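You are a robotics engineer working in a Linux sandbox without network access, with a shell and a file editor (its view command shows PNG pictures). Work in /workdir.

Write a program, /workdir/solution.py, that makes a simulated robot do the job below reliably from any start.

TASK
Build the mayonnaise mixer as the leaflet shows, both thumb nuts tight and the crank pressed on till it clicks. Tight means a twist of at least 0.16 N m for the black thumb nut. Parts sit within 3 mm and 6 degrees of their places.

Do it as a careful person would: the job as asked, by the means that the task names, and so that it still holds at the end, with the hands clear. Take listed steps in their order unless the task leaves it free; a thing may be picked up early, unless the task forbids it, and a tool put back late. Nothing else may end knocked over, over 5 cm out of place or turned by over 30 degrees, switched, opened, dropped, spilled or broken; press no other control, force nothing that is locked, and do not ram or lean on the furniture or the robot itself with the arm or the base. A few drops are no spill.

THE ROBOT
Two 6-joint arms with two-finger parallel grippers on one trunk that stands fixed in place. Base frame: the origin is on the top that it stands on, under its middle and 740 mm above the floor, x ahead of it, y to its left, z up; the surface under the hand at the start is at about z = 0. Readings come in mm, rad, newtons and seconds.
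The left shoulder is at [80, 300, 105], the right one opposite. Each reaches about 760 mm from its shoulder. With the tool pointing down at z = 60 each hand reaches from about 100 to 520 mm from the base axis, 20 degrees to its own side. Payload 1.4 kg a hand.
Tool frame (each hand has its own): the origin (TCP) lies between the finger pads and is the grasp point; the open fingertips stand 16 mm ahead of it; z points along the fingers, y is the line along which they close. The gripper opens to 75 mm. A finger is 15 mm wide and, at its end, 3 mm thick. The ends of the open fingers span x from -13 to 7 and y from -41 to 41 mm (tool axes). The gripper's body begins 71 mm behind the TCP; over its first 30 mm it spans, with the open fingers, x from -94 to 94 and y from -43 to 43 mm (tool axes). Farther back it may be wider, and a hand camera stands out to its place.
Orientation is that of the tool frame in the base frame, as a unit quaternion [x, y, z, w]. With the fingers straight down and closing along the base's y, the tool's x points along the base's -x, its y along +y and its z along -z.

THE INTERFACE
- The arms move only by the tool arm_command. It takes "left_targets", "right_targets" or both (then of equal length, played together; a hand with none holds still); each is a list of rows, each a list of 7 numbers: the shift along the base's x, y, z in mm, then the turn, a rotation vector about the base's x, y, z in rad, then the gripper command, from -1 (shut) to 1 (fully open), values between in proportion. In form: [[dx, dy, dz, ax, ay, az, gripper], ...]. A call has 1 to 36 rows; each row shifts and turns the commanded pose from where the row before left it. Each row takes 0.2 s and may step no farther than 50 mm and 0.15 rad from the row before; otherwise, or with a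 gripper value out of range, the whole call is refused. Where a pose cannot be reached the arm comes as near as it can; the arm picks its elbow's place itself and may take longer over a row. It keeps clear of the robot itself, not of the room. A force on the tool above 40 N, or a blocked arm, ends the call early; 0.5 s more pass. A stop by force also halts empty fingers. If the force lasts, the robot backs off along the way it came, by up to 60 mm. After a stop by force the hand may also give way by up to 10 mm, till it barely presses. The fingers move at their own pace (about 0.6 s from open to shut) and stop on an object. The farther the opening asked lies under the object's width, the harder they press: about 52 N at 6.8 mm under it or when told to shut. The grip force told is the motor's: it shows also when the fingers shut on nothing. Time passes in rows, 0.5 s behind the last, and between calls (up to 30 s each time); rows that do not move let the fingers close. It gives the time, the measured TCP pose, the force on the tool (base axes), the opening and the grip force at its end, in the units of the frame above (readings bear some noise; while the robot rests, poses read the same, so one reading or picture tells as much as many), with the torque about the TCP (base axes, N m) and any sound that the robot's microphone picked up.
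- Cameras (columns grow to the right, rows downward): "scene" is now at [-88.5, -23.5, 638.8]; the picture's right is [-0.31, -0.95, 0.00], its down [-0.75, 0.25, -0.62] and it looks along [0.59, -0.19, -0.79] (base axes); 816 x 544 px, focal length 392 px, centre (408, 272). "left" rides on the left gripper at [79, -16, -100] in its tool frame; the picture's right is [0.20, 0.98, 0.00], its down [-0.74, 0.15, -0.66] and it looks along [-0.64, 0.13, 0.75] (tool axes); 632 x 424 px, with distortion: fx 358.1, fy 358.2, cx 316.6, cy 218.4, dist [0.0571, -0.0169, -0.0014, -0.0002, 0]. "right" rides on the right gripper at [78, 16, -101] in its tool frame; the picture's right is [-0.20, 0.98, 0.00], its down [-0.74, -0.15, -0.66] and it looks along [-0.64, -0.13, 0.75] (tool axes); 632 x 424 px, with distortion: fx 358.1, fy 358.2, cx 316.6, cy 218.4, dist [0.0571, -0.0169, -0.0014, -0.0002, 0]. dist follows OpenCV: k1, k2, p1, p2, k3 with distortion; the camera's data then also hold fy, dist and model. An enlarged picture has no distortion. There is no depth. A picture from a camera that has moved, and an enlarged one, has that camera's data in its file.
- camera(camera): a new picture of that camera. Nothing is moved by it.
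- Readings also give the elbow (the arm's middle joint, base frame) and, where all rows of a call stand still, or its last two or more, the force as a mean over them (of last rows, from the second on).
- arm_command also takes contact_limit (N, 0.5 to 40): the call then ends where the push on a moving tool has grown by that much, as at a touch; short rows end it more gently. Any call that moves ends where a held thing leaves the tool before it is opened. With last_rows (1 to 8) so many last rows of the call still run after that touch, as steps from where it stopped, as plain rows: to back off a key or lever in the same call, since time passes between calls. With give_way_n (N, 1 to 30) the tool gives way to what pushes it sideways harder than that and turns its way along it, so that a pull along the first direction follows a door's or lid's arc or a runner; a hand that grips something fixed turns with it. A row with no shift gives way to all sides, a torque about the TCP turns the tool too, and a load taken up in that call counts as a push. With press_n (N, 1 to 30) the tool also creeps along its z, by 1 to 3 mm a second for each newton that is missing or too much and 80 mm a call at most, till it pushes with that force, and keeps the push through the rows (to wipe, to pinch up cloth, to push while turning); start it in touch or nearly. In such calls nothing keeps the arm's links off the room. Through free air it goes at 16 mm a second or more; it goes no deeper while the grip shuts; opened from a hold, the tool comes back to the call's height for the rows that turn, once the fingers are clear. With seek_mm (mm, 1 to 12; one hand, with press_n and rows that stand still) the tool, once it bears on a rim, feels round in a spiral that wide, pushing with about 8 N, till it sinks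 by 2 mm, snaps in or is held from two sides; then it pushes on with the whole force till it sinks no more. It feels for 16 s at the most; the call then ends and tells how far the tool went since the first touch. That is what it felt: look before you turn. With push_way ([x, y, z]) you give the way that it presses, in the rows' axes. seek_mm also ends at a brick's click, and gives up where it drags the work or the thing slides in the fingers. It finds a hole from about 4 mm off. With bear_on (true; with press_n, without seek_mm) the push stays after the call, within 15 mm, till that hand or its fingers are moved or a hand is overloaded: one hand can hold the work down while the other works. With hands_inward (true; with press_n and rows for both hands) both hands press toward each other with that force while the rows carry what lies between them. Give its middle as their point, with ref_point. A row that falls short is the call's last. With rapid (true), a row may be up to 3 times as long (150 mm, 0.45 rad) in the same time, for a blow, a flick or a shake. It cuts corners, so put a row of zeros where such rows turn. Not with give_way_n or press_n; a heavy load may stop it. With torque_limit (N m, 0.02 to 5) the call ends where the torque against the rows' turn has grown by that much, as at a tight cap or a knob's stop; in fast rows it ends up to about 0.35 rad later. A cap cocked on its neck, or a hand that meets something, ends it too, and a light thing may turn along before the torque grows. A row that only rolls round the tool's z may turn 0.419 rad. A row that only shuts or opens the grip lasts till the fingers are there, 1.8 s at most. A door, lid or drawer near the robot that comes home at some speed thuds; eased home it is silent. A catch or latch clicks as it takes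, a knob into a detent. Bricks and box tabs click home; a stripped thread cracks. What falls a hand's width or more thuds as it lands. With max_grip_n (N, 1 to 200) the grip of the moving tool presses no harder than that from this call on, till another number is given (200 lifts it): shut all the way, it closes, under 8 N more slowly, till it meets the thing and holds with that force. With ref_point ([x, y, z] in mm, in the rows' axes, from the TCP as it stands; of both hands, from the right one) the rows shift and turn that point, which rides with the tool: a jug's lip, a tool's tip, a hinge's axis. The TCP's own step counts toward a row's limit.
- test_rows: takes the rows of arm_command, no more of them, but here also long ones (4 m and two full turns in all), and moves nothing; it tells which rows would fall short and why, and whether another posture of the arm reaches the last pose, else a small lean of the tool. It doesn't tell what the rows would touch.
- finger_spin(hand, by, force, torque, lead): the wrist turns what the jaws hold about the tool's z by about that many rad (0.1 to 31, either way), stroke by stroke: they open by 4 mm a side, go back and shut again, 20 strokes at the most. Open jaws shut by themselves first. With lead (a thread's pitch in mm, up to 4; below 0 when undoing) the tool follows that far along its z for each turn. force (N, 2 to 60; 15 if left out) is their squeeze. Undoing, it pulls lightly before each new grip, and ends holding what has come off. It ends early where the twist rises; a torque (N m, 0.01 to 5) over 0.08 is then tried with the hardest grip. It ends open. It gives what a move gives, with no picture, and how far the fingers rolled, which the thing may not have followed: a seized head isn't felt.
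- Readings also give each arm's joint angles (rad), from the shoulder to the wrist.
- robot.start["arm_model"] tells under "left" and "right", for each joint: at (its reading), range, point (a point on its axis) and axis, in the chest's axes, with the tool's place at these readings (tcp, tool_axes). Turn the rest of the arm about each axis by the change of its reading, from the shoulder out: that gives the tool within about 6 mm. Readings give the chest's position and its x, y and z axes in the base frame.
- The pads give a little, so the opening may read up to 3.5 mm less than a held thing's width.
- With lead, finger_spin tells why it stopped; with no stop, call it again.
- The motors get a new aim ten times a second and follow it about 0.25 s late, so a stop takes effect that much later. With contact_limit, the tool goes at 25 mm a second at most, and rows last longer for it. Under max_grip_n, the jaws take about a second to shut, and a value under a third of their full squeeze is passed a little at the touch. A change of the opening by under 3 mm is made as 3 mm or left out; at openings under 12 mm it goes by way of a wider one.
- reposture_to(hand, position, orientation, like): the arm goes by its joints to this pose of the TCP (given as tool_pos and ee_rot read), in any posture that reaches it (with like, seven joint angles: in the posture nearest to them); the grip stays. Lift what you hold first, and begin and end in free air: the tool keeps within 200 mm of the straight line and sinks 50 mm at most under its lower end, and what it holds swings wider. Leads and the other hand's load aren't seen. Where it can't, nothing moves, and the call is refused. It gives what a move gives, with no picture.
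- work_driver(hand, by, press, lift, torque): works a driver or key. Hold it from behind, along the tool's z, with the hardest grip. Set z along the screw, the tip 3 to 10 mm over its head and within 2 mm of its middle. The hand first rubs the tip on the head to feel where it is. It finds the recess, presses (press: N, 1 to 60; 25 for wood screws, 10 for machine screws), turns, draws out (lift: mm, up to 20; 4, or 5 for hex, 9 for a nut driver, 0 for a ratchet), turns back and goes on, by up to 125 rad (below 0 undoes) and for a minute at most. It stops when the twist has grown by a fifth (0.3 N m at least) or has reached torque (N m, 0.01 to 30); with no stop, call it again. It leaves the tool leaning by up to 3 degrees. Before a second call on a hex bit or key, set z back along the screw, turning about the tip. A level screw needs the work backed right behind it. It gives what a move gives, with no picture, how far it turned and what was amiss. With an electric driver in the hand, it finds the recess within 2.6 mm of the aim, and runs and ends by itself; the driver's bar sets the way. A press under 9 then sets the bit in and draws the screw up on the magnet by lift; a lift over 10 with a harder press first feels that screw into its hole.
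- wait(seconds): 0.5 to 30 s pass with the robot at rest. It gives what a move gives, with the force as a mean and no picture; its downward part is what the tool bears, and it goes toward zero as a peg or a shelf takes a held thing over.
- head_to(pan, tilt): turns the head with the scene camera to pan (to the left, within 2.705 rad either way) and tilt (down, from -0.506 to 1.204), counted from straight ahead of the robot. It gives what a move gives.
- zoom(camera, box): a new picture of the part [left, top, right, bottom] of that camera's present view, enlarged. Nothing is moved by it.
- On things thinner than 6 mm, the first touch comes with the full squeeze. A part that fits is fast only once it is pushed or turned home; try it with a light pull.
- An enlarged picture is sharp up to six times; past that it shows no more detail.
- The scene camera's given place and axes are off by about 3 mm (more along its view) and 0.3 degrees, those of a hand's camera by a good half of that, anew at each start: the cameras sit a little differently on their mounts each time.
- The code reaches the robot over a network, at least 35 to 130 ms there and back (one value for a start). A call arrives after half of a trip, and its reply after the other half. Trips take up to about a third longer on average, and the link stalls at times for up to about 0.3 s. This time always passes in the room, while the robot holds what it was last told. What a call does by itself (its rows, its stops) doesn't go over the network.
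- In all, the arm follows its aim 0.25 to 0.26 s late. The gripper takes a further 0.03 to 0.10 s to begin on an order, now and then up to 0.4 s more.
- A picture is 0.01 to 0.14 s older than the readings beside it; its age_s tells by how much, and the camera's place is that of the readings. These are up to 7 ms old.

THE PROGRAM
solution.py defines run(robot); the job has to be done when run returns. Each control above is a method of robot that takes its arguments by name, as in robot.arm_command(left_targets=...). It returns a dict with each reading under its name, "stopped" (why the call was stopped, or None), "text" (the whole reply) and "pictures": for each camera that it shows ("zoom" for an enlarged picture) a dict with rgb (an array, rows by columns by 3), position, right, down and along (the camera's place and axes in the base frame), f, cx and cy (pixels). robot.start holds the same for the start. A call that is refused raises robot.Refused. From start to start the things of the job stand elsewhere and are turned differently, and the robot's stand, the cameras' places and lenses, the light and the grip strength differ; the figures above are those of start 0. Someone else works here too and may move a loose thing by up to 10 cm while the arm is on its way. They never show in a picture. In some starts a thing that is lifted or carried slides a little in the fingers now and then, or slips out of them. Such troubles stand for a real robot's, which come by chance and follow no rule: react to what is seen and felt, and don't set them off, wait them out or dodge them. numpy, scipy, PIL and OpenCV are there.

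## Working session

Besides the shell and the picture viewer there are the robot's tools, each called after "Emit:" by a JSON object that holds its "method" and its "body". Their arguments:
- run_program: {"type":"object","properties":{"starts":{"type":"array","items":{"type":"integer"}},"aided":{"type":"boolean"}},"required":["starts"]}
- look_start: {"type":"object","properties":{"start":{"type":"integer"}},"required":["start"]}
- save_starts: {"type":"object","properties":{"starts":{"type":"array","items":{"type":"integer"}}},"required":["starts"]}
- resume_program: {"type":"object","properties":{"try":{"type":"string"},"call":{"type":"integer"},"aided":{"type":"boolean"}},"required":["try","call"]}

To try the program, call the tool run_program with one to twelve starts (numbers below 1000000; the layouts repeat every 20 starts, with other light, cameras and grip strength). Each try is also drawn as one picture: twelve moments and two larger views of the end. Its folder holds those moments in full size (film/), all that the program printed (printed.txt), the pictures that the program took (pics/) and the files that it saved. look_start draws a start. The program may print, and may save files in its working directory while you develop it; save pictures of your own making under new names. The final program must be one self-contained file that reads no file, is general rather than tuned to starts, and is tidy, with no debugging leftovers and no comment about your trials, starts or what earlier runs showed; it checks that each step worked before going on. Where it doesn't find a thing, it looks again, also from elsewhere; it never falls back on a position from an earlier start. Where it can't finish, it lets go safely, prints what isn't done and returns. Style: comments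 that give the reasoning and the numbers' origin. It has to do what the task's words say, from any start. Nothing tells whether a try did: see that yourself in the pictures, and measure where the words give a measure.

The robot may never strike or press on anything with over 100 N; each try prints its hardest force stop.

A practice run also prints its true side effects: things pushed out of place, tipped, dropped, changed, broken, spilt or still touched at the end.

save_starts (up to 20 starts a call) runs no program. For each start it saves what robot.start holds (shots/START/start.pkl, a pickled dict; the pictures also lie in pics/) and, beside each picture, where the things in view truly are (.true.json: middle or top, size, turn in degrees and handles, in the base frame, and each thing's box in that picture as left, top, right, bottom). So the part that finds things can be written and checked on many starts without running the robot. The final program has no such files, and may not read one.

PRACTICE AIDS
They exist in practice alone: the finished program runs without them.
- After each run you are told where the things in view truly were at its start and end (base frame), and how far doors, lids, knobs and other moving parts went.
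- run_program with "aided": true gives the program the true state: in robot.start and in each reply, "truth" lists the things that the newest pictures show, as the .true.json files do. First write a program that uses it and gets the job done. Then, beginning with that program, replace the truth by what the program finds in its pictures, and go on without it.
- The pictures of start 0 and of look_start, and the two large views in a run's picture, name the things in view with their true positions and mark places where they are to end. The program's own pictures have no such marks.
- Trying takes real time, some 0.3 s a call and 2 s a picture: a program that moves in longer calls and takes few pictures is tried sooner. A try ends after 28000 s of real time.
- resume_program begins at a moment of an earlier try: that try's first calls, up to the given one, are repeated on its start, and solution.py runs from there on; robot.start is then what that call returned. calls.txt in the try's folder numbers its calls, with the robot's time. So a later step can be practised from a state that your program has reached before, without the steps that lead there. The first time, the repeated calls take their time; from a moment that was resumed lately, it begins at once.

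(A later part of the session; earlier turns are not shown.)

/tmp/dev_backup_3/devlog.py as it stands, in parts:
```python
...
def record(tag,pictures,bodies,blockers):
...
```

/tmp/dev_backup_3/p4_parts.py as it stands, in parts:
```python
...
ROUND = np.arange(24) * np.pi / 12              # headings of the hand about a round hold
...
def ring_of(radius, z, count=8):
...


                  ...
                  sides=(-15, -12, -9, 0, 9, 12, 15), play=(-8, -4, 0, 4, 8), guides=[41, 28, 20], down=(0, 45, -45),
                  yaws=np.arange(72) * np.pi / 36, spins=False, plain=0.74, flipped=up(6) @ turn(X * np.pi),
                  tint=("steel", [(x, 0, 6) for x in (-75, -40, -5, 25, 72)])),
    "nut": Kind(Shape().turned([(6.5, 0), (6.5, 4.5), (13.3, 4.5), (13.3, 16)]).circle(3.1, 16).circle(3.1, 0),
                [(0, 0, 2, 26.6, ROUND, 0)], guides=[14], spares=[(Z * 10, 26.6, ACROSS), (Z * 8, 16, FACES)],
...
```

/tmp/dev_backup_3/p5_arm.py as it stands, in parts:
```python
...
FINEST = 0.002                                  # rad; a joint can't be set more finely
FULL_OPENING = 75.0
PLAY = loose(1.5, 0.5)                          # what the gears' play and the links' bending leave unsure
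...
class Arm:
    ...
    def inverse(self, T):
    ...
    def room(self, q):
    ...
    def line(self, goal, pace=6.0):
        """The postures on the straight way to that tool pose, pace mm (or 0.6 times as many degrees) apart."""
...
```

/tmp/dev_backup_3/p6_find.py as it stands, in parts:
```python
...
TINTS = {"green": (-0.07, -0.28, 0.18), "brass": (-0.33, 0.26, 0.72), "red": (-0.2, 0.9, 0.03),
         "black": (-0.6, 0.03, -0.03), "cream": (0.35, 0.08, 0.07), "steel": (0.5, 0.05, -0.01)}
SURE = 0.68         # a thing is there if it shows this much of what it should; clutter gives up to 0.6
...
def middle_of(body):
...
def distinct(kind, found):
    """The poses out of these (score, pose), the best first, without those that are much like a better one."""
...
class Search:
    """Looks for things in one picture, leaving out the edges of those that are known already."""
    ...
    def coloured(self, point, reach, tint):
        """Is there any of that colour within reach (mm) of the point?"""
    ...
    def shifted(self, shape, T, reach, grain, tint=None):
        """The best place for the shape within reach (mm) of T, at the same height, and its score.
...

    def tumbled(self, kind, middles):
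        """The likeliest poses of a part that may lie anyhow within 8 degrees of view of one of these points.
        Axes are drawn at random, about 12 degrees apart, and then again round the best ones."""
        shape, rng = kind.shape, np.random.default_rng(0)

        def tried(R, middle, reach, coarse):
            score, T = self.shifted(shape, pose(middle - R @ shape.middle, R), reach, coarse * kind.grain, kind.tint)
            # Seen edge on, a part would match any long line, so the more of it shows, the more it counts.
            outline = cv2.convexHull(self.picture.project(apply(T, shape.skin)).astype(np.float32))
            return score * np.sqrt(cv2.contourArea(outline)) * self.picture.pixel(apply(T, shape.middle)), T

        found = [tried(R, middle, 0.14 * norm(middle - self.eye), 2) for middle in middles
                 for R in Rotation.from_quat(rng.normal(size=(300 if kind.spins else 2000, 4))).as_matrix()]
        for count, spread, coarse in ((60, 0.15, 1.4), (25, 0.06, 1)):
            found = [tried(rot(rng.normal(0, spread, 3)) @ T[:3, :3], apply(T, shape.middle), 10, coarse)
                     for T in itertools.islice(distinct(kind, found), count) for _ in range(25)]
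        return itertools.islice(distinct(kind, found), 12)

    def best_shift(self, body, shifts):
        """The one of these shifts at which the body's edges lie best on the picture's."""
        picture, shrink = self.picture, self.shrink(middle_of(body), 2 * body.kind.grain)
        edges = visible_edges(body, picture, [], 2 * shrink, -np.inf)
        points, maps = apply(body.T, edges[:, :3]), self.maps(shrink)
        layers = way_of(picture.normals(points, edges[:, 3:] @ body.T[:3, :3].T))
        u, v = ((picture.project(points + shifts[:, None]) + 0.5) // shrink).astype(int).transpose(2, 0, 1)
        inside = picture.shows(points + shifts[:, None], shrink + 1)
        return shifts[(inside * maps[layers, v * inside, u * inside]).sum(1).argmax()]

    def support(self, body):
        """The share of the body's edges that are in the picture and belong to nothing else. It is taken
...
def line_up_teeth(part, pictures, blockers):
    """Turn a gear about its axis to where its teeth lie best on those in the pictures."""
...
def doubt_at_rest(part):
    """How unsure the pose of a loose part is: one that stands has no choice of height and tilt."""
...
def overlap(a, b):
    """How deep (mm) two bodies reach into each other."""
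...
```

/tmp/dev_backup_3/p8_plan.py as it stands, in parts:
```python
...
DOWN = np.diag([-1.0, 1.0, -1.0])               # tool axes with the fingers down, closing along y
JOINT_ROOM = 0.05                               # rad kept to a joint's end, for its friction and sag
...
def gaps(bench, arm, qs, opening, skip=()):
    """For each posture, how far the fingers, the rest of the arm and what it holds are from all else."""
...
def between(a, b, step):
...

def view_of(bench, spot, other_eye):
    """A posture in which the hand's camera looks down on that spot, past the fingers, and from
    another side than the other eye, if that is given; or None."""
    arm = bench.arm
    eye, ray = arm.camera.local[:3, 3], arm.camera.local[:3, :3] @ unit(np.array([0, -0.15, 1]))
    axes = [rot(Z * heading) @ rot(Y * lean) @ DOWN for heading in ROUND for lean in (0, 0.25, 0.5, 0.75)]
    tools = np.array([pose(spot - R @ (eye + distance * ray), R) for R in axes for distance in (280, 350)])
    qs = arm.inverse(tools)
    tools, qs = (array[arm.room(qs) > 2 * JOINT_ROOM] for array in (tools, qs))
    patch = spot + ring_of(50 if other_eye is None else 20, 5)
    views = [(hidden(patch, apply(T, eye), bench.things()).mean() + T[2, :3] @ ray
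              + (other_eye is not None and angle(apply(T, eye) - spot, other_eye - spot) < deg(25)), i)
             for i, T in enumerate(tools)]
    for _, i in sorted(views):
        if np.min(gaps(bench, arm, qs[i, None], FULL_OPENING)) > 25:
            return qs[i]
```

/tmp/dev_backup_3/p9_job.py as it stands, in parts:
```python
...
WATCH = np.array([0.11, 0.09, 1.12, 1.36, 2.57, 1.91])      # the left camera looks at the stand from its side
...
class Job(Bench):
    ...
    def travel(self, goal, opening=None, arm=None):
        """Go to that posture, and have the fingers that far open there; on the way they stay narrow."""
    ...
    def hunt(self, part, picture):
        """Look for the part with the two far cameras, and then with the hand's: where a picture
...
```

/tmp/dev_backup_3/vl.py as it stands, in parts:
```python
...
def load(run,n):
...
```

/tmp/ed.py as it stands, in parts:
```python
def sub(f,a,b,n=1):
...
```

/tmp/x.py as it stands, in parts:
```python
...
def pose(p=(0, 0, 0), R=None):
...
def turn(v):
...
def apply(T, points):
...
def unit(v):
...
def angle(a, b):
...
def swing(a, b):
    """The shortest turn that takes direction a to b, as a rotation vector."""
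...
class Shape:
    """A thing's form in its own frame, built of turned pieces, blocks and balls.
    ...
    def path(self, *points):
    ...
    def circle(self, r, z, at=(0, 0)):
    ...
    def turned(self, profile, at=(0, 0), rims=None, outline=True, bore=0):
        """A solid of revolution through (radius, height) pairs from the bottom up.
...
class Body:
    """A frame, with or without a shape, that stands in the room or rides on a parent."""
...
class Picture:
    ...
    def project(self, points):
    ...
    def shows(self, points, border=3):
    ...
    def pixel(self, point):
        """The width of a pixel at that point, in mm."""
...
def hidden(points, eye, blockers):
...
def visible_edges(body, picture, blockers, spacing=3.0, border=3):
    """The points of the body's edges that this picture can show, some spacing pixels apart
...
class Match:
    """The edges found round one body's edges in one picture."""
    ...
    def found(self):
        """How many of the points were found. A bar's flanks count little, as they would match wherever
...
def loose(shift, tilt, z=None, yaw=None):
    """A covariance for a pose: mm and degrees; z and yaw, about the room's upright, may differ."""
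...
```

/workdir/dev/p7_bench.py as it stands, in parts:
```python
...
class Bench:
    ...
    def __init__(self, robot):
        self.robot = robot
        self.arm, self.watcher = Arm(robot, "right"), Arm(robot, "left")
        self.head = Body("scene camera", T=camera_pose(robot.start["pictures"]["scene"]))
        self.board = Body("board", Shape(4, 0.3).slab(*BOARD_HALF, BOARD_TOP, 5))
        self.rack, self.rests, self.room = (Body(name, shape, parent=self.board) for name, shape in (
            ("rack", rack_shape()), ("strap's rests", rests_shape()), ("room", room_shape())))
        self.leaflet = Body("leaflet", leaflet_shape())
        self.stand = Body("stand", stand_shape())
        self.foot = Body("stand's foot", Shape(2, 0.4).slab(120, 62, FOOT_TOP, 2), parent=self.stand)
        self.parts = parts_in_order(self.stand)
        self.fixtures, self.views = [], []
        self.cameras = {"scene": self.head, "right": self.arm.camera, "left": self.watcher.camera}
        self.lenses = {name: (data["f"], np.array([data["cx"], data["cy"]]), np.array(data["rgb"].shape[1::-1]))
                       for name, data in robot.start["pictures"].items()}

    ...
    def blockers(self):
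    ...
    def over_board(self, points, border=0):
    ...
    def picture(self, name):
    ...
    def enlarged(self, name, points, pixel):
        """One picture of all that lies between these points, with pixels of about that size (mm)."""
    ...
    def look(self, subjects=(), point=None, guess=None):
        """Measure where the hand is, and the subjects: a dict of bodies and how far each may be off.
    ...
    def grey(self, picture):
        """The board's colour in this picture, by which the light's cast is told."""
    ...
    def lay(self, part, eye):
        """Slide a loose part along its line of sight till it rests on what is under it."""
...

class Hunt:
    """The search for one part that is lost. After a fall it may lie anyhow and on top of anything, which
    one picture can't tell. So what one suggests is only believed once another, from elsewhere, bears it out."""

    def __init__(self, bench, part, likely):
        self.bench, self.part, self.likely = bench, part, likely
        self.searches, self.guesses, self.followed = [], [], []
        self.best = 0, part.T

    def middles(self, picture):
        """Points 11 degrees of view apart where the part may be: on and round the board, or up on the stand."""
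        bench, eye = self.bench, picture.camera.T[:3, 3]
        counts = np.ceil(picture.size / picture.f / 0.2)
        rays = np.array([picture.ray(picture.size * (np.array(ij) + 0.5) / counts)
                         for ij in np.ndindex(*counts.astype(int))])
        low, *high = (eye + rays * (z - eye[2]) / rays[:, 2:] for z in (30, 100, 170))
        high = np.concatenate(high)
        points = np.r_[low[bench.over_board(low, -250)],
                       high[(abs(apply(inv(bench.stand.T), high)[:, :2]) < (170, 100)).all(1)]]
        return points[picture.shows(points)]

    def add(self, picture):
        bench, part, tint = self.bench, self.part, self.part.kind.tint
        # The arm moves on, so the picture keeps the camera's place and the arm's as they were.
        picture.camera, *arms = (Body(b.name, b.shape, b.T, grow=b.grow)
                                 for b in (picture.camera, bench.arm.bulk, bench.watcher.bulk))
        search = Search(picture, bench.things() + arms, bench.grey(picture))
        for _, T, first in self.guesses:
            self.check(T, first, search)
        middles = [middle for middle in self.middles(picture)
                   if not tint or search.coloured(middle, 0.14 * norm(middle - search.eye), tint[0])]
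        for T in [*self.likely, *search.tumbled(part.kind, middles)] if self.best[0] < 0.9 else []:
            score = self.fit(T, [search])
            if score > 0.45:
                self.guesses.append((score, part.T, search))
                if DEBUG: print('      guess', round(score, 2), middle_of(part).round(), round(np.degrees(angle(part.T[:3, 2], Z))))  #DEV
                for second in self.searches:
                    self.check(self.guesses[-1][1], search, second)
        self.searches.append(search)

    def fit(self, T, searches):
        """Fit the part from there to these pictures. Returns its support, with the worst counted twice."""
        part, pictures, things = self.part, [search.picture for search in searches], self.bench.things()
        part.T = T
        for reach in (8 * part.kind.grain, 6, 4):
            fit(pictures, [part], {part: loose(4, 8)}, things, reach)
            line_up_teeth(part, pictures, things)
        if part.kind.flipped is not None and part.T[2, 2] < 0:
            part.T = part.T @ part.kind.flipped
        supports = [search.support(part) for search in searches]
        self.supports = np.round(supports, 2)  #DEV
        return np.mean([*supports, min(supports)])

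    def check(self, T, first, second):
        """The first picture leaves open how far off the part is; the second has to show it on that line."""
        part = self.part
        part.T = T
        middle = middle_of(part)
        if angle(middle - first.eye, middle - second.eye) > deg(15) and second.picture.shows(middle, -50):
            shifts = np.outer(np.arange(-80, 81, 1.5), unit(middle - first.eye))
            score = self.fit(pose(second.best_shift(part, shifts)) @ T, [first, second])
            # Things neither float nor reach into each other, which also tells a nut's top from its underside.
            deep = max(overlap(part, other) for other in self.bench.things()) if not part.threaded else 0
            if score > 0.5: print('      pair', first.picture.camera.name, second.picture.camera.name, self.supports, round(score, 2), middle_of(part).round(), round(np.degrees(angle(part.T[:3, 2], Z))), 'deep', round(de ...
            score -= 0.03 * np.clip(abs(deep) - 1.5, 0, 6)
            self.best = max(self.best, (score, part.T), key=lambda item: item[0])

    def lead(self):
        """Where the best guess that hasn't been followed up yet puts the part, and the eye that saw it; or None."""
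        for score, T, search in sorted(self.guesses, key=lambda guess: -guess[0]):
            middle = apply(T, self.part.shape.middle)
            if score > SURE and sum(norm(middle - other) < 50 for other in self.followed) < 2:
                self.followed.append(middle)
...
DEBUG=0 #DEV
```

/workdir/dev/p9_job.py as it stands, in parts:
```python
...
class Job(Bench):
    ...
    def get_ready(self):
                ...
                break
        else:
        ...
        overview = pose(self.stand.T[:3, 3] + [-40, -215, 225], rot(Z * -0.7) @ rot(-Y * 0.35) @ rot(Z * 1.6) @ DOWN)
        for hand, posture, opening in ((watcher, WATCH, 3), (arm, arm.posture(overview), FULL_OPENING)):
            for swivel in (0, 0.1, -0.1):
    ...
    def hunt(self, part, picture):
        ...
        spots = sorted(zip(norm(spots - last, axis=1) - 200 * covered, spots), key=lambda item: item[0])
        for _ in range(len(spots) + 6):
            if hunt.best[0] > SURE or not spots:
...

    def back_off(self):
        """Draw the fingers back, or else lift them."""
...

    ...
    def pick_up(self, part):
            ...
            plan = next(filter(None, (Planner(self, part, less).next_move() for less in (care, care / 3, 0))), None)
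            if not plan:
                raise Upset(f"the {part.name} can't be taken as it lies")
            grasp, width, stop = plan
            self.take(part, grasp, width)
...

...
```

View /tmp/s1.jpg

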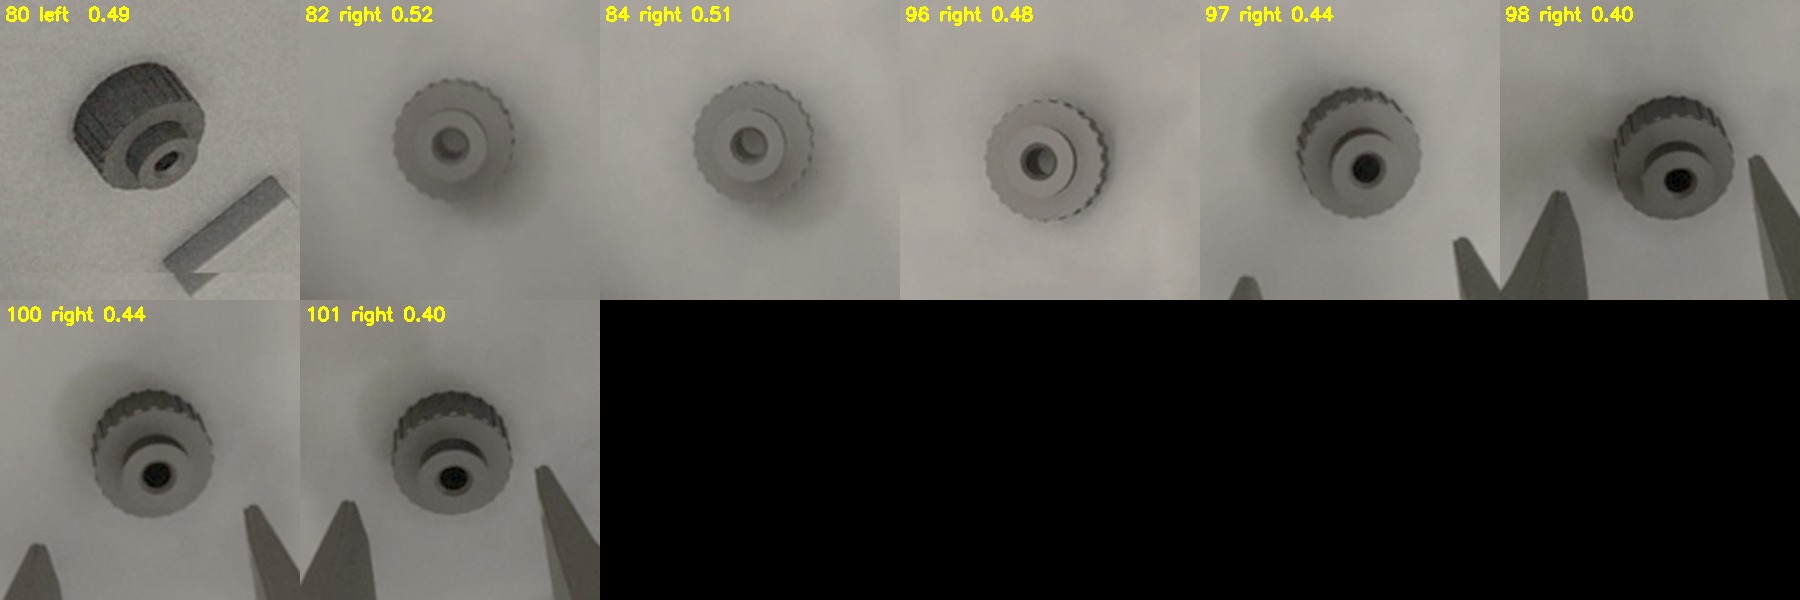

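```bash
cd /workdir; cat dev/p2_vision.py | sed -n 1,244p; grep -n "def turned" -A32 dev/p1_geom.py
```

```text
from p1_geom import *  #DEV


# ------------------------------------------------------------------ pictures

WAYS = 8            # edge directions told apart in a search


def camera_pose(data):
    return true_up(pose(data["position"], np.c_[data["right"], data["down"], data["along"]]))


class Picture:
    """A picture without distortion; camera is the Body whose pose it was taken from."""

    def __init__(self, data, camera):
        self.rgb, self.camera = data["rgb"], camera
        # Pixel centres lie at whole numbers here, half a pixel from the camera's count.
        self.f, self.centre = data["f"], np.array([data["cx"], data["cy"]]) - 0.5
        self.size = np.array(self.rgb.shape[1::-1])
        if "dist" in data:
            # A 5 % longer lens keeps the straightened picture free of empty borders.
            lens, straight = (np.array([[fx, 0, self.centre[0]], [0, fy, self.centre[1]], [0, 0, 1]])
                              for fx, fy in ((self.f, data["fy"]), (1.05 * self.f,) * 2))
            grid = cv2.initUndistortRectifyMap(lens, np.array(data["dist"], float), None, straight,
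                                               self.rgb.shape[1::-1], cv2.CV_32FC1)
            self.rgb = cv2.remap(self.rgb, *grid, cv2.INTER_CUBIC, borderMode=cv2.BORDER_REPLICATE)
            self.f *= 1.05
        # On a log scale an edge counts the same in the light and in the shade.
        self.log = cv2.GaussianBlur(np.log(self.rgb.astype(np.float32) + 25), (0, 0), 0.8)
        self.maps = {}

    def project(self, points):
        p = apply(inv(self.camera.T), points)
        return self.centre + self.f * p[..., :2] / np.maximum(p[..., 2:], 1)

    def ray(self, pixel):
        return self.camera.T[:3, :3] @ np.r_[(np.asarray(pixel) - self.centre) / self.f, 1]

    def shows(self, points, border=3):
        uv = self.project(points)
        return ((uv > border) & (uv < self.size - 1 - border)).all(-1) & \
               (apply(inv(self.camera.T), points)[..., 2] > 20)

    def pixel(self, point):
        """The width of a pixel at that point, in mm."""
        return apply(inv(self.camera.T), point)[..., 2] / self.f

    def normals(self, points, directions):
        along = unit(self.project(points + 0.05 * directions) - self.project(points))
        return np.c_[-along[:, 1], along[:, 0]]

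    def sample(self, image, uv):
        flat = uv.reshape(len(uv), -1, 2).astype(np.float32)
        out = cv2.remap(image, flat, None, cv2.INTER_LINEAR, borderMode=cv2.BORDER_REPLICATE)
        return out.reshape(uv.shape[:-1] + image.shape[2:])

    def crossings(self, uv, normals, reach, keep=5):
        """The strongest edges that cross each normal within reach: offsets (px) and strengths (0..1)."""
        offsets = np.arange(-reach - 2, reach + 3)
        along = np.c_[normals[:, 1], -normals[:, 0]]
        grid = uv[:, None, None] + offsets[:, None, None] * normals[:, None, None] \
            + np.array([-1.5, 0, 1.5])[:, None] * along[:, None, None]
        strip = self.sample(self.log, grid)
        across = norm((strip[:, 2:] - strip[:, :-2]).mean(2), axis=-1) / 2
        askew = norm(strip[:, 1:-1, 2] - strip[:, 1:-1, 0], axis=-1) / 3
        before, here, after = across[:, :-2], across[:, 1:-1], across[:, 2:]
        peak = (here > before) & (here >= after)
        shift = 0.5 * (before - after) / np.minimum(before - 2 * here + after, -1e-9)
        # Grain gives slopes of about 0.01 a pixel; an edge that runs askew is another edge.
        strength = peak * here ** 2 / (here ** 2 + 0.03 ** 2 + (2.5 * askew[:, 1:-1]) ** 2)
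        best = np.argsort(-strength, axis=1)[:, :keep]
        return (np.take_along_axis(offsets[2:-2] + shift.clip(-1, 1), best, 1),
                np.take_along_axis(strength, best, 1))

    def edge_maps(self, shrink):
        """For each direction, how much an edge runs that way nearby. Clutter, which has edges of
        all directions, comes out as naught."""
        if shrink not in self.maps:
            small = cv2.resize(self.log, None, fx=1 / shrink, fy=1 / shrink, interpolation=cv2.INTER_AREA)
            gx, gy = (cv2.Scharr(small, -1, i, 1 - i) / 32 for i in (1, 0))
            xx, yy, xy = (gx * gx).sum(2), (gy * gy).sum(2), (gx * gy).sum(2)
            way = np.arctan2(2 * xy, xx - yy) / 2
            strength = (xx + yy) / (xx + yy + 0.04 ** 2)
            maps = np.array([cv2.GaussianBlur(cv2.dilate(strength * np.cos(way - k * np.pi / WAYS) ** 10,
                                                         np.ones((2, 2))), (0, 0), 0.7) for k in range(WAYS)])
            self.maps[shrink] = maps - maps.mean(0)
        return self.maps[shrink]


def hidden(points, eye, blockers):
    out = np.zeros(len(points), bool)
    for other in blockers:
        back = inv(other.T)
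        out[~out] = other.shape.hides(apply(back, points[~out]), apply(back, eye), other.grow)
    return out


def visible_edges(body, picture, blockers, spacing=3.0, border=3):
    """The points of the body's edges that this picture can show, some spacing pixels apart
    (in the body's frame), and their directions."""
    T, eye = body.T, picture.camera.T[:3, 3]
    edges = body.shape.edges(apply(inv(T), eye))
    points, directions = apply(T, edges[:, :3]), edges[:, 3:] @ T[:3, :3].T
    seen_length = norm(np.cross(directions, unit(points - eye)), axis=1)
    share = np.minimum(body.shape.pitch * seen_length / np.maximum(picture.pixel(points), 1e-3) / spacing, 1)
    keep = picture.shows(points, border) & (np.diff(np.floor(np.cumsum(share)), prepend=0) > 0)
    keep[keep] = ~hidden(points[keep], eye, [body] + [b for b in blockers if b is not body])
    return edges[keep]


class Match:
    """The edges found round one body's edges in one picture."""

    def __init__(self, body, picture, blockers, reach):
        self.body, self.picture = body, picture
        self.edges = visible_edges(body, picture, blockers)
        if len(self.edges):
            points = apply(body.T, self.edges[:, :3])
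            self.uv = picture.project(points)
            self.normals = picture.normals(points, self.edges[:, 3:] @ body.T[:3, :3].T)
            self.offsets, self.strengths = picture.crossings(self.uv, self.normals, reach)

    def misses(self, blur):
        """The points, how far (px) the likely edge lies from each, and how sure that is."""
        points = apply(self.body.T, self.edges[:, :3])
        miss = self.offsets - ((self.picture.project(points) - self.uv) * self.normals).sum(1)[:, None]
        weight = self.strengths * np.exp(-0.5 * (miss / blur) ** 2)
        total = weight.sum(1)
        return points, (weight * miss).sum(1) / (total + 1e-9), total / (total + 0.15)

    def found(self):
        """How many of the points were found. A bar's flanks count little, as they would match wherever
        along them it is taken to be."""
        flank = self.body.shape.bar & (abs(self.edges[:, 3]) > 0.9)
        return np.average(self.misses(0.8)[2], weights=np.where(flank, 0.05, 1)) * len(self.edges)

    def gradient(self, points):
        """How far the points cross their normals in the picture for each mm of shift in the room."""
        C = self.picture.camera.T
        p = apply(inv(C), points)
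        g = np.c_[self.normals, -(self.normals * p[:, :2]).sum(1) / p[:, 2]] * (self.picture.f / p[:, 2:])
        return g @ C[:3, :3].T


def loose(shift, tilt, z=None, yaw=None):
    """A covariance for a pose: mm and degrees; z and yaw, about the room's upright, may differ."""
    return np.diag(np.r_[shift, shift, shift if z is None else z,
                         deg([tilt, tilt, tilt if yaw is None else yaw])] ** 2 + 1e-10)


def fit(pictures, bodies, free, blockers, reach=8, expected=None):
    """Move the free frames till the bodies' edges lie on those in the pictures.

    free maps each frame to the covariance of its pose about the expected one (by default, where
    it is now). reach is how many pixels off the edges may be at first; each round halves it.
    Returns for each view of a body: the body, how many of its edge points were found, and of how many."""
    frames = list(free)
    expected = {f: (expected or {}).get(f, f.local) for f in frames}
    prior = [np.linalg.inv(free[f]) for f in frames]
    blur = reach / 2
    while True:
        matches = [Match(b, p, blockers, int(2.5 * blur + 1.5)) for p in pictures for b in bodies]
        matches = [m for m in matches if len(m.edges)]
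        for width in (blur, blur * 0.85, blur * 0.7, blur * 0.6):
            H, g = np.zeros((6 * len(frames),) * 2), np.zeros(6 * len(frames))
            for i, f in enumerate(frames):
                at = slice(6 * i, 6 * i + 6)
                H[at, at] = prior[i]
                g[at] = prior[i] @ step_to(f.T, expected[f] if f.parent is None else f.parent.T @ expected[f])
            for m in matches:
                points, miss, sure = m.misses(width)
                slope = m.gradient(points)
                J = np.hstack([np.c_[slope, np.cross(points - f.T[:3, 3], slope)]
                               * (m.body.rides_on(f) - m.picture.camera.rides_on(f)) for f in frames])
                # Neighbouring points err alike, so each counts as if it were 1.5 px unsure, or more;
                # and however many there are, they can't place a thing better than its form is known.
                slack = m.body.shape.slack / m.picture.pixel(points)
                weighted = J.T * (sure / (max(1.5, 1.5 * width) ** 2 + slack ** 2 * len(points) / 2))
                H += weighted @ J
                g += weighted @ miss
            step = np.linalg.solve(H, g)
            changes = [inv(f.T) @ moved(f.T, step[6 * i:6 * i + 6]) for i, f in enumerate(frames)]
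            for f, change in zip(frames, changes):
                f.local = true_up(f.local @ change)
        if blur < 1.3:
            break
        blur = max(blur / 2, 1.2)
    return [(m.body, m.found(), len(m.edges)) for m in matches]


def slide(maps, uv, layers, reach):
    """The mean of maps[layer] at the points uv, for every shift of up to reach pixels.
    The layers count about alike, however many points each has."""
    total = np.zeros((len(maps),) + (2 * reach + 1,) * 2, np.float32)
    height, width = maps.shape[1:]
    for (u, v), k in zip(np.round(uv).astype(int) - reach, layers):
        u0, v0, u1, v1 = max(u, 0), max(v, 0), min(u + 2 * reach + 1, width), min(v + 2 * reach + 1, height)
        if u1 > u0 and v1 > v0:
            total[k, v0 - v:v1 - v, u0 - u:u1 - u] += maps[k, v0:v1, u0:u1]
    counts = np.bincount(layers, minlength=len(maps))
    weights = 1 / (counts + 0.5 * counts.mean())
    return np.tensordot(weights, total, 1) / (weights @ counts)


def way_of(normals):
    return np.round(np.arctan2(normals[:, 1], normals[:, 0]) * WAYS / np.pi).astype(int) % WAYS


def aim_camera(picture, frame, bodies, blockers, doubt, tries=4):
    """Poses of the frame that carries the camera, drawn from the covariance doubt, at which the
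    bodies' edges lie best on the picture's; the best first."""
    start, camera, rng = frame.T, inv(frame.T) @ picture.camera.T, np.random.default_rng(0)
    edges = [(b.T, visible_edges(b, picture, blockers, 6)) for b in bodies]
    points = np.concatenate([apply(T, e[:, :3]) for T, e in edges])
    directions = np.concatenate([e[:, 3:] @ T[:3, :3].T for T, e in edges])
    if len(points) < 20:
        return []
    every, shrink = len(points) // 250 + 1, 3
    points, layers = points[::every], way_of(picture.normals(points, directions))[::every]
    maps = np.pad(picture.edge_maps(shrink), ((0, 0), (20, 20), (20, 20)))
    counts = np.bincount(layers)
    weights = 1 / (counts + 0.5 * counts.mean())[layers]

    def aimed(T, reach):
        """Each drawn pose is also turned about the camera, which only slides the picture."""
        C = T @ camera
        p = apply(inv(C), points)
        uv = (picture.centre + picture.f * p[:, :2] / np.maximum(p[:, 2:], 1) + 0.5) // shrink + 20
        u, v = uv.clip(10, np.array(maps.shape[:0:-1]) - 11).astype(int).T[:, :, None, None]
        shifts = np.arange(-reach, reach + 1)
        score = np.tensordot(weights, maps[layers[:, None, None], v + shifts[:, None], u + shifts], 1)
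        v, u = shifts[list(np.unravel_index(score.argmax(), score.shape))] * shrink / picture.f
        return score.max(), C @ turn([v, -u, 0]) @ inv(camera)

    found, centres = [], [start]
    for spread, count, reach in ((1.2, 500, 8), (0.4, 40, 3), (0.15, 30, 2)):
        found += [aimed(moved(T, step), reach) for T in centres
                  for step in spread * rng.multivariate_normal(np.zeros(6), doubt, count)]
        centres = []
        for _, T in sorted(found, key=lambda item: -item[0]):
            if len(centres) < 8 and all(norm(step_to(T, other) * [1, 1, 1, 200, 200, 200]) > 8 for other in centres):
                centres.append(T)
    return centres[:tries]
123:    def turned(self, profile, at=(0, 0), rims=None, outline=True, bore=0):
124-        """A solid of revolution through (radius, height) pairs from the bottom up.
125-        rims: which of these pairs show as sharp circles (all, if left out).
126-        With a bore it is a thin or clear wall, which hides nothing."""
127-        around = np.arange(16) * np.pi / 8
128-        for (r0, z0), (r1, z1) in zip(profile, profile[1:]):
129-            if z1 > z0:
130-                self.cones = np.r_[self.cones, [[*at, z0, z1, r0, r1, outline, bore]]]
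131-                for r, z in np.linspace((r0, z0), (r1, z1), int((z1 - z0) / 25) + 2):
132-                    a = around[::1 if r > 15 else 2 if r > 5 else 4]
133-                    self.skin = np.r_[self.skin, np.c_[at[0] + r * np.cos(a), at[1] + r * np.sin(a), z + 0 * a]]
134-        for i, (r, z) in enumerate(profile):
135-            if rims is None or i in rims:
136-                self.circle(r, z, at)
137-        return self
138-
139-    def box(self, xs, ys, zs, edges=True):
140-        corners = np.array(list(itertools.product(xs, ys, zs)), float)
141-        for i, j in itertools.combinations(range(8), 2):
142-            if i ^ j in (1, 2, 4):
143-                self.skin = np.r_[self.skin, np.linspace(*corners[[i, j]], int(norm(corners[i] - corners[j]) / 15) + 2)]
144-                if edges:
145-                    self.line(corners[i], corners[j])
146-        self.blocks.append(np.c_[np.r_[-np.eye(3), np.eye(3)], np.r_[corners[0], -corners[7]]])
147-        return self
148-
149-    def slab(self, x, y, height, r):
150-        """A plate of half-widths x and y, whose upper edges are rounded by r."""
151-        corners = np.array([(i * (x - r), j * (y - r), height - r) for i, j in ((1, 1), (1, -1), (-1, -1), (-1, 1))])
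152-        self.rounds += [(a, b, r, False) for a, b in zip(corners, np.roll(corners, -1, 0))]
153-        return self.box((1 - x, x - 1), (1 - y, y - 1), (0, height - r), False).box(
154-            (r - x, x - r), (r - y, y - r), (0, height), False)
155-
```

```bash
cd /workdir/dev; cat > /tmp/nutfit.py <<'E'
import sys; sys.path.insert(0,'/workdir/dev')
from vl import *
P=[load('034_start315',n)[4][0] for n in (80,96,97,98,100,101)]
def score(r,h,b,R=13.3):
    tot=[]
    for p in P:
        s=Shape().turned([(r,0),(r,h),(R,h),(R,16)]).circle(b,0)
        body=Body('n',s,pose((424,-253,28),rot(X*np.pi)))
        for reach in (12,6,4): fit([p],[body],{body:loose(3,.3,z=.5)},[],reach)
        m=Match(body,p,[],3); tot.append(m.found()/len(m.edges))
    return np.round(tot,2),round(np.mean(tot),3)
for r in (6.5,7.2,7.6,8,8.4): print('r',r,score(r,4.5,3.9))
for h in (3.5,4,4.5,5,5.5,6,6.5): print('h',h,score(7.8,h,3.9))
for b in (3.1,3.5,3.9,4.3): print('b',b,score(7.8,5,b))
for R in (12.7,13,13.3): print('R',R,score(7.8,5,3.9,R))
E
python /tmp/nutfit.py
```

```text
r 6.5 (array([0.55, 0.59, 0.51, 0.41, 0.52, 0.51]), np.float64(0.515))
r 7.2 (array([0.68, 0.7 , 0.59, 0.34, 0.63, 0.6 ]), np.float64(0.59))
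r 7.6 (array([0.72, 0.75, 0.64, 0.33, 0.68, 0.65]), np.float64(0.627))
r 8 (array([0.73, 0.76, 0.65, 0.31, 0.68, 0.65]), np.float64(0.629))
r 8.4 (array([0.71, 0.73, 0.6 , 0.3 , 0.61, 0.61]), np.float64(0.594))
h 3.5 (array([0.56, 0.76, 0.64, 0.32, 0.65, 0.6 ]), np.float64(0.589))
h 4 (array([0.64, 0.76, 0.64, 0.32, 0.67, 0.63]), np.float64(0.613))
h 4.5 (array([0.72, 0.76, 0.65, 0.32, 0.68, 0.65]), np.float64(0.631))
h 5 (array([0.76, 0.76, 0.64, 0.27, 0.68, 0.66]), np.float64(0.628))
h 5.5 (array([0.74, 0.75, 0.63, 0.28, 0.68, 0.66]), np.float64(0.625))
h 6 (array([0.69, 0.75, 0.6 , 0.32, 0.67, 0.64]), np.float64(0.612))
h 6.5 (array([0.53, 0.74, 0.57, 0.29, 0.63, 0.58]), np.float64(0.555))
b 3.1 (array([0.75, 0.69, 0.66, 0.28, 0.72, 0.68]), np.float64(0.629))
b 3.5 (array([0.75, 0.74, 0.67, 0.32, 0.71, 0.67]), np.float64(0.641))
b 3.9 (array([0.76, 0.76, 0.64, 0.27, 0.68, 0.66]), np.float64(0.628))
b 4.3 (array([0.75, 0.75, 0.61, 0.34, 0.66, 0.64]), np.float64(0.628))
R 12.7 (array([0.66, 0.6 , 0.45, 0.32, 0.51, 0.5 ]), np.float64(0.507))
R 13 (array([0.71, 0.7 , 0.52, 0.34, 0.62, 0.61]), np.float64(0.585))
R 13.3 (array([0.76, 0.76, 0.64, 0.27, 0.68, 0.66]), np.float64(0.628))
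```

```bash
cd /tmp; cat ed.py; cat > /tmp/e1.py <<'E'
from ed import *
sub('p4_parts.py','''Shape().turned([(6.5, 0), (6.5, 4.5), (13.3, 4.5), (13.3, 16)]).circle(3.1, 16).circle(3.1, 0)''','''Shape().turned([(7.8, 0), (7.8, 5), (13.3, 5), (13.3, 16)]).circle(3.1, 16).circle(3.5, 0)''')
sub('p4_parts.py','''plain=0.74, flipped=up(6) @ turn(X * np.pi),
                  tint=("steel", [(x, 0, 6) for x in (-75, -40, -5, 25, 72)])),''','''plain=0.74, flipped=up(6) @ turn(X * np.pi)),''')
sub('p6_find.py''',''', "cream": (0.35, 0.08, 0.07), "steel": (0.5, 0.05, -0.01)}''',''', "cream": (0.35, 0.08, 0.07)}''')
between('p6_find.py','''    def tumbled(self, kind, middles):''','''    def best_shift(''','''    def tumbled(self, kind, middles, rng):
        """The likeliest poses of a part that may lie anyhow within 8 degrees of view of one of these points.
        Axes are drawn at random, about 12 degrees apart, and then again round the best ones, also turned over."""
        shape, flips = kind.shape, [0 * X, X, Y, Z][:2 if kind.spins else 4]

        def tried(R, middle, reach, coarse):
            score, T = self.shifted(shape, pose(middle - R @ shape.middle, R), reach, coarse * kind.grain, kind.tint)
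            # Seen edge on, a part would match any long line, so the more of it shows, the more it counts.
            outline = cv2.convexHull(self.picture.project(apply(T, shape.skin)).astype(np.float32))
            return score * np.sqrt(cv2.contourArea(outline)) * self.picture.pixel(apply(T, shape.middle)), T

        found = [tried(R, middle, 0.14 * norm(middle - self.eye), 2) for middle in middles
                 for R in Rotation.from_quat(rng.normal(size=(300 if kind.spins else 2000, 4))).as_matrix()]
        for count, spread, coarse in ((60, 0.15, 1.4), (25, 0.06, 1)):
            found = [tried(rot(rng.normal(0, spread, 3)) @ T[:3, :3] @ rot(np.pi * flip), apply(T, shape.middle), 25,
                           coarse) for T in itertools.islice(distinct(kind, found), count) for flip in flips * 20]
        return itertools.islice(distinct(kind, found), 12)

''')
between('p7_bench.py','class Hunt:','DEBUG=0','''class Hunt:
    """The search for one part that is lost. After a fall it may lie anyhow and on top of anything, which
    one picture can't tell. So what one suggests is only believed once another, from elsewhere, bears it out."""

    def __init__(self, bench, part, likely):
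        self.bench, self.part, self.likely = bench, part, likely
        self.searches, self.guesses, self.agreed, self.followed, self.found = [], [], [], [], None

    def middles(self, picture):
        """Points 11 degrees of view apart where the part may be: on and round the board, or up on the stand."""
        bench, eye = self.bench, picture.camera.T[:3, 3]
        counts = np.ceil(picture.size / picture.f / 0.2)
        rays = np.array([picture.ray(picture.size * (np.array(ij) + 0.5) / counts)
                         for ij in np.ndindex(*counts.astype(int))])
        low, *high = (eye + rays * (z - eye[2]) / rays[:, 2:] for z in (30, 100, 170))
        high = np.concatenate(high)
        points = np.r_[low[bench.over_board(low, -250)],
                       high[(abs(apply(inv(bench.stand.T), high)[:, :2]) < (170, 100)).all(1)]]
        return points[picture.shows(points)]

    def add(self, picture):
        bench, part, tint = self.bench, self.part, self.part.kind.tint
        # The arm moves on, so the picture keeps the camera's place and the arm's as they were.
        picture.camera, *arms = (Body(b.name, b.shape, b.T, grow=b.grow)
                                 for b in (picture.camera, bench.arm.bulk, bench.watcher.bulk))
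        search = Search(picture, bench.things() + arms, bench.grey(picture))
        for _, T, first in self.guesses:
            self.check(T, first, search)
        middles = [middle for middle in self.middles(picture)
                   if (not tint or search.coloured(middle, 0.14 * norm(middle - search.eye), tint[0]))
                   and (self.found is None or norm(middle - apply(self.found, part.shape.middle)) < 100)]
        fitted = [(self.fit(T, [search], loose(4, 8))[0], part.T)
                  for T in [*self.likely, *search.tumbled(part.kind, middles, bench.rng)]]
        for T in distinct(part.kind, [guess for guess in fitted if guess[0] > 0.45]):
            self.guesses.append((self.fit(T, [search], loose(1, 1))[0], T, search))
            if DEBUG: print('      guess', round(self.guesses[-1][0], 2), middle_of(part).round(), round(np.degrees(angle(part.T[:3, 2], Z))))  #DEV
            for second in self.searches:
                self.check(T, search, second)
        self.searches.append(search)
        verdicts = [self.verdict(T, level) for T in itertools.islice(distinct(part.kind, self.agreed), 6)
                    for level in (False, True) if not level or abs(T[2, 2]) > 0.95]
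        self.found = max([(0, None), *verdicts], key=lambda verdict: verdict[0])[1]

    def fit(self, T, searches, doubt):
        """Fit the part from there to these pictures, and return its support in each. For that it may
        shift a little for each by itself, as the cameras' places are only known to a millimetre."""
        part, pictures, things = self.part, [search.picture for search in searches], self.bench.things()
        part.T = T
        for reach in (8 * part.kind.grain, 6, 4):
            fit(pictures, [part], {part: doubt}, things, reach)
            line_up_teeth(part, pictures, things)
        T, supports = part.T, []
        for search in searches:
            fit([search.picture], [part], {part: loose(0.7, 0.7)}, search.known, 6)
            supports.append(search.support(part))
            part.T = T
        if part.kind.flipped is not None and T[2, 2] < 0:
            part.T = T @ part.kind.flipped
        return np.array(supports)

    def check(self, T, first, second):
        """The first picture leaves open how far off the part is; the second has to show it on that line."""
        part = self.part
        part.T = T
        middle = middle_of(part)
        if angle(middle - first.eye, middle - second.eye) > deg(15) and second.picture.shows(middle, -50):
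            shifts = np.outer(np.arange(-80, 81, 1.5), unit(middle - first.eye))
            supports = self.fit(pose(second.best_shift(part, shifts)) @ T, [first, second], loose(4, 8))
            if DEBUG and supports.min() > 0.5: print('      pair', first.picture.camera.name, second.picture.camera.name, supports.round(2), middle_of(part).round(), round(np.degrees(angle(part.T[:3, 2], Z))))  #DEV
            if supports.min() > SURE:
                self.agreed.append((supports.mean(), part.T))

    def verdict(self, T, level):
        """How much speaks for about that pose in all pictures, and the pose as they have it. Edges are
        counted, not shares: a part that lies upside down may show all that it would if upright, and more."""
        bench, part = self.bench, self.part
        part.T = T
        searches = [search for search in self.searches if len(visible_edges(part, search.picture, search.known)) > 20]
        if level:
            about = pose(middle_of(part))
            part.T = about @ turn(swing(T[:3, 2], Z * np.sign(T[2, 2]))) @ inv(about) @ T
            bench.lay(part, middle_of(part) + 500 * Z)
        supports = self.fit(part.T, searches, doubt_at_rest(part) if level else loose(2, 4))
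        # Things neither float nor reach into each other, and most lie level.
        deep = 0 if part.threaded else max(overlap(part, other) for other in bench.things())
        raw = supports.round(2)  #DEV
        supports += 0.03 * level - 0.03 * np.clip(abs(deep) - 1.5, 0, 6)
        counts = [len(visible_edges(part, search.picture, search.known)) for search in searches]
        print('      verdict', round((supports - 0.55).clip(0) @ counts * ((supports > SURE).sum() > 1)), raw, counts, middle_of(part).round(), round(np.degrees(angle(part.T[:3, 2], Z))), 'deep', round(deep, 1))  #DEV
        return (supports - 0.55).clip(0) @ counts * ((supports > SURE).sum() > 1), part.T

    def lead(self):
        """Where to look next: at what was found, or else at the best guesses; at each place twice."""
        guesses = [T for score, T, _ in sorted(self.guesses, key=lambda guess: -guess[0]) if score > SURE]
        for T in guesses if self.found is None else [self.found]:
            middle = apply(T, self.part.shape.middle)
            if sum(norm(middle - other) < 50 for other in self.followed) < 2:
                self.followed.append(middle)
                return middle
''')
sub('p7_bench.py','self.fixtures, self.views = [], []','self.fixtures, self.views, self.rng = [], [], np.random.default_rng(0)')
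between('p9_job.py','''        for _ in range(len(spots) + 6):''','''    def back_off''','''        for _ in range(len(spots) + 10):
            lead = hunt.lead()
            if lead is None and (hunt.found is not None or not spots):
                break
            spot, eyes = (spots.pop(0)[1], []) if lead is None else (lead, [search.eye for search in hunt.searches])
            posture = view_of(self, spot, eyes)
            if posture is not None:
                self.travel(posture, SHUT)
                self.look()
                hunt.add(self.enlarged("right", spot + ring_of(110 + part.shape.radius, 0), 0.5))
                record("search", [hunt.searches[-1].picture], self.things(), self.blockers())  #DEV
        if hunt.found is not None:
            part.T, part.known = hunt.found, True
        print('   hunt', part.name, len(hunt.searches), part.known, middle_of(part).round(), round(np.degrees(angle(part.T[:3, 2], Z))))  #DEV

''')
between('p8_plan.py','def view_of(','            return qs[i]','''def view_of(bench, spot, eyes):
    """A posture in which the hand's camera looks down on that spot, past the fingertips, and
    from another side than these eyes did; or None."""
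    arm = bench.arm
    eye, ray = arm.camera.local[:3, 3], arm.camera.local[:3, :3] @ unit(np.array([0, -0.27, 1]))
    axes = [rot(Z * heading) @ rot(Y * lean) @ DOWN for heading in ROUND for lean in (0, 0.25, 0.5, 0.75, 1)]
    tools = np.array([pose(spot - R @ (eye + distance * ray), R) for R in axes for distance in (300, 370)])
    qs = arm.inverse(tools)
    tools, qs = (array[arm.room(qs) > 2 * JOINT_ROOM] for array in (tools, qs))
    patch = spot + ring_of(20 if eyes else 50, 5)
    views = [(hidden(patch, apply(T, eye), bench.things()).mean() + T[2, :3] @ ray
              + 0.5 * any(angle(apply(T, eye) - spot, other - spot) < deg(25) for other in eyes), i)
             for i, T in enumerate(tools)]
    for _, i in sorted(views):
        if np.min(gaps(bench, arm, qs[i, None], FULL_OPENING)) > 25:
''')
sub('p9_job.py','(watcher, WATCH, 3)','(watcher, WATCH, SHUT)')
sub('p5_arm.py','FULL_OPENING = 75.0','FULL_OPENING, SHUT = 75.0, 3.0                  # mm; nearly shut, the fingers hide the least')
sub('p9_job.py','''            if not plan:
                raise Upset''','''            if not plan:
                part.known = False              # perhaps it was seen wrongly
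                raise Upset''')
E
python e1.py; cat /tmp/h/t3.py
```

```text
def sub(f,a,b,n=1):
    f='/workdir/dev/'+f
    s=open(f).read(); assert s.count(a)>=1,(f,a); open(f,'w').write(s.replace(a,b) if n==0 else s.replace(a,b,n))
def between(f,a,b,new):
    f='/workdir/dev/'+f
    s=open(f).read(); i=s.index(a); j=s.index(b,i) if b else len(s); open(f,'w').write(s[:i]+new+s[j:])
import sys; sys.path.insert(0,'/tmp/h')
from t1 import *
import p7_bench
p7_bench.DEBUG='d' in sys.argv
for case in [a for a in sys.argv[1:] if a!='d']:
    b,part,pic,arms=bench(case); t=time.time(); n=CASES[case][0]; print('==',case,part.name,CASES[case][2])
    hunt=Hunt(b,part,[part.place@up(part.kind.catch)])
    ns=[n]
    while len(ns)<7 and glob.glob(f'/workdir/runs/033_start{case[:3]}/looks/{ns[-1]+2:03d}_search.pkl'): ns.append(ns[-1]+2)
    for k in ns:
        d,allb,bodies,arms,pics=load('033_start'+case[:3],k); b.arm.bulk,b.watcher.bulk=arms
        hunt.add(pics[0]); part.T=hunt.best[1]
        print('  picture',k,'%.0fs'%(time.time()-t),round(hunt.best[0],2),middle_of(part).round(),round(np.degrees(angle(part.T[:3,2],Z))),flush=True)
        if hunt.best[0]>SURE: break
```

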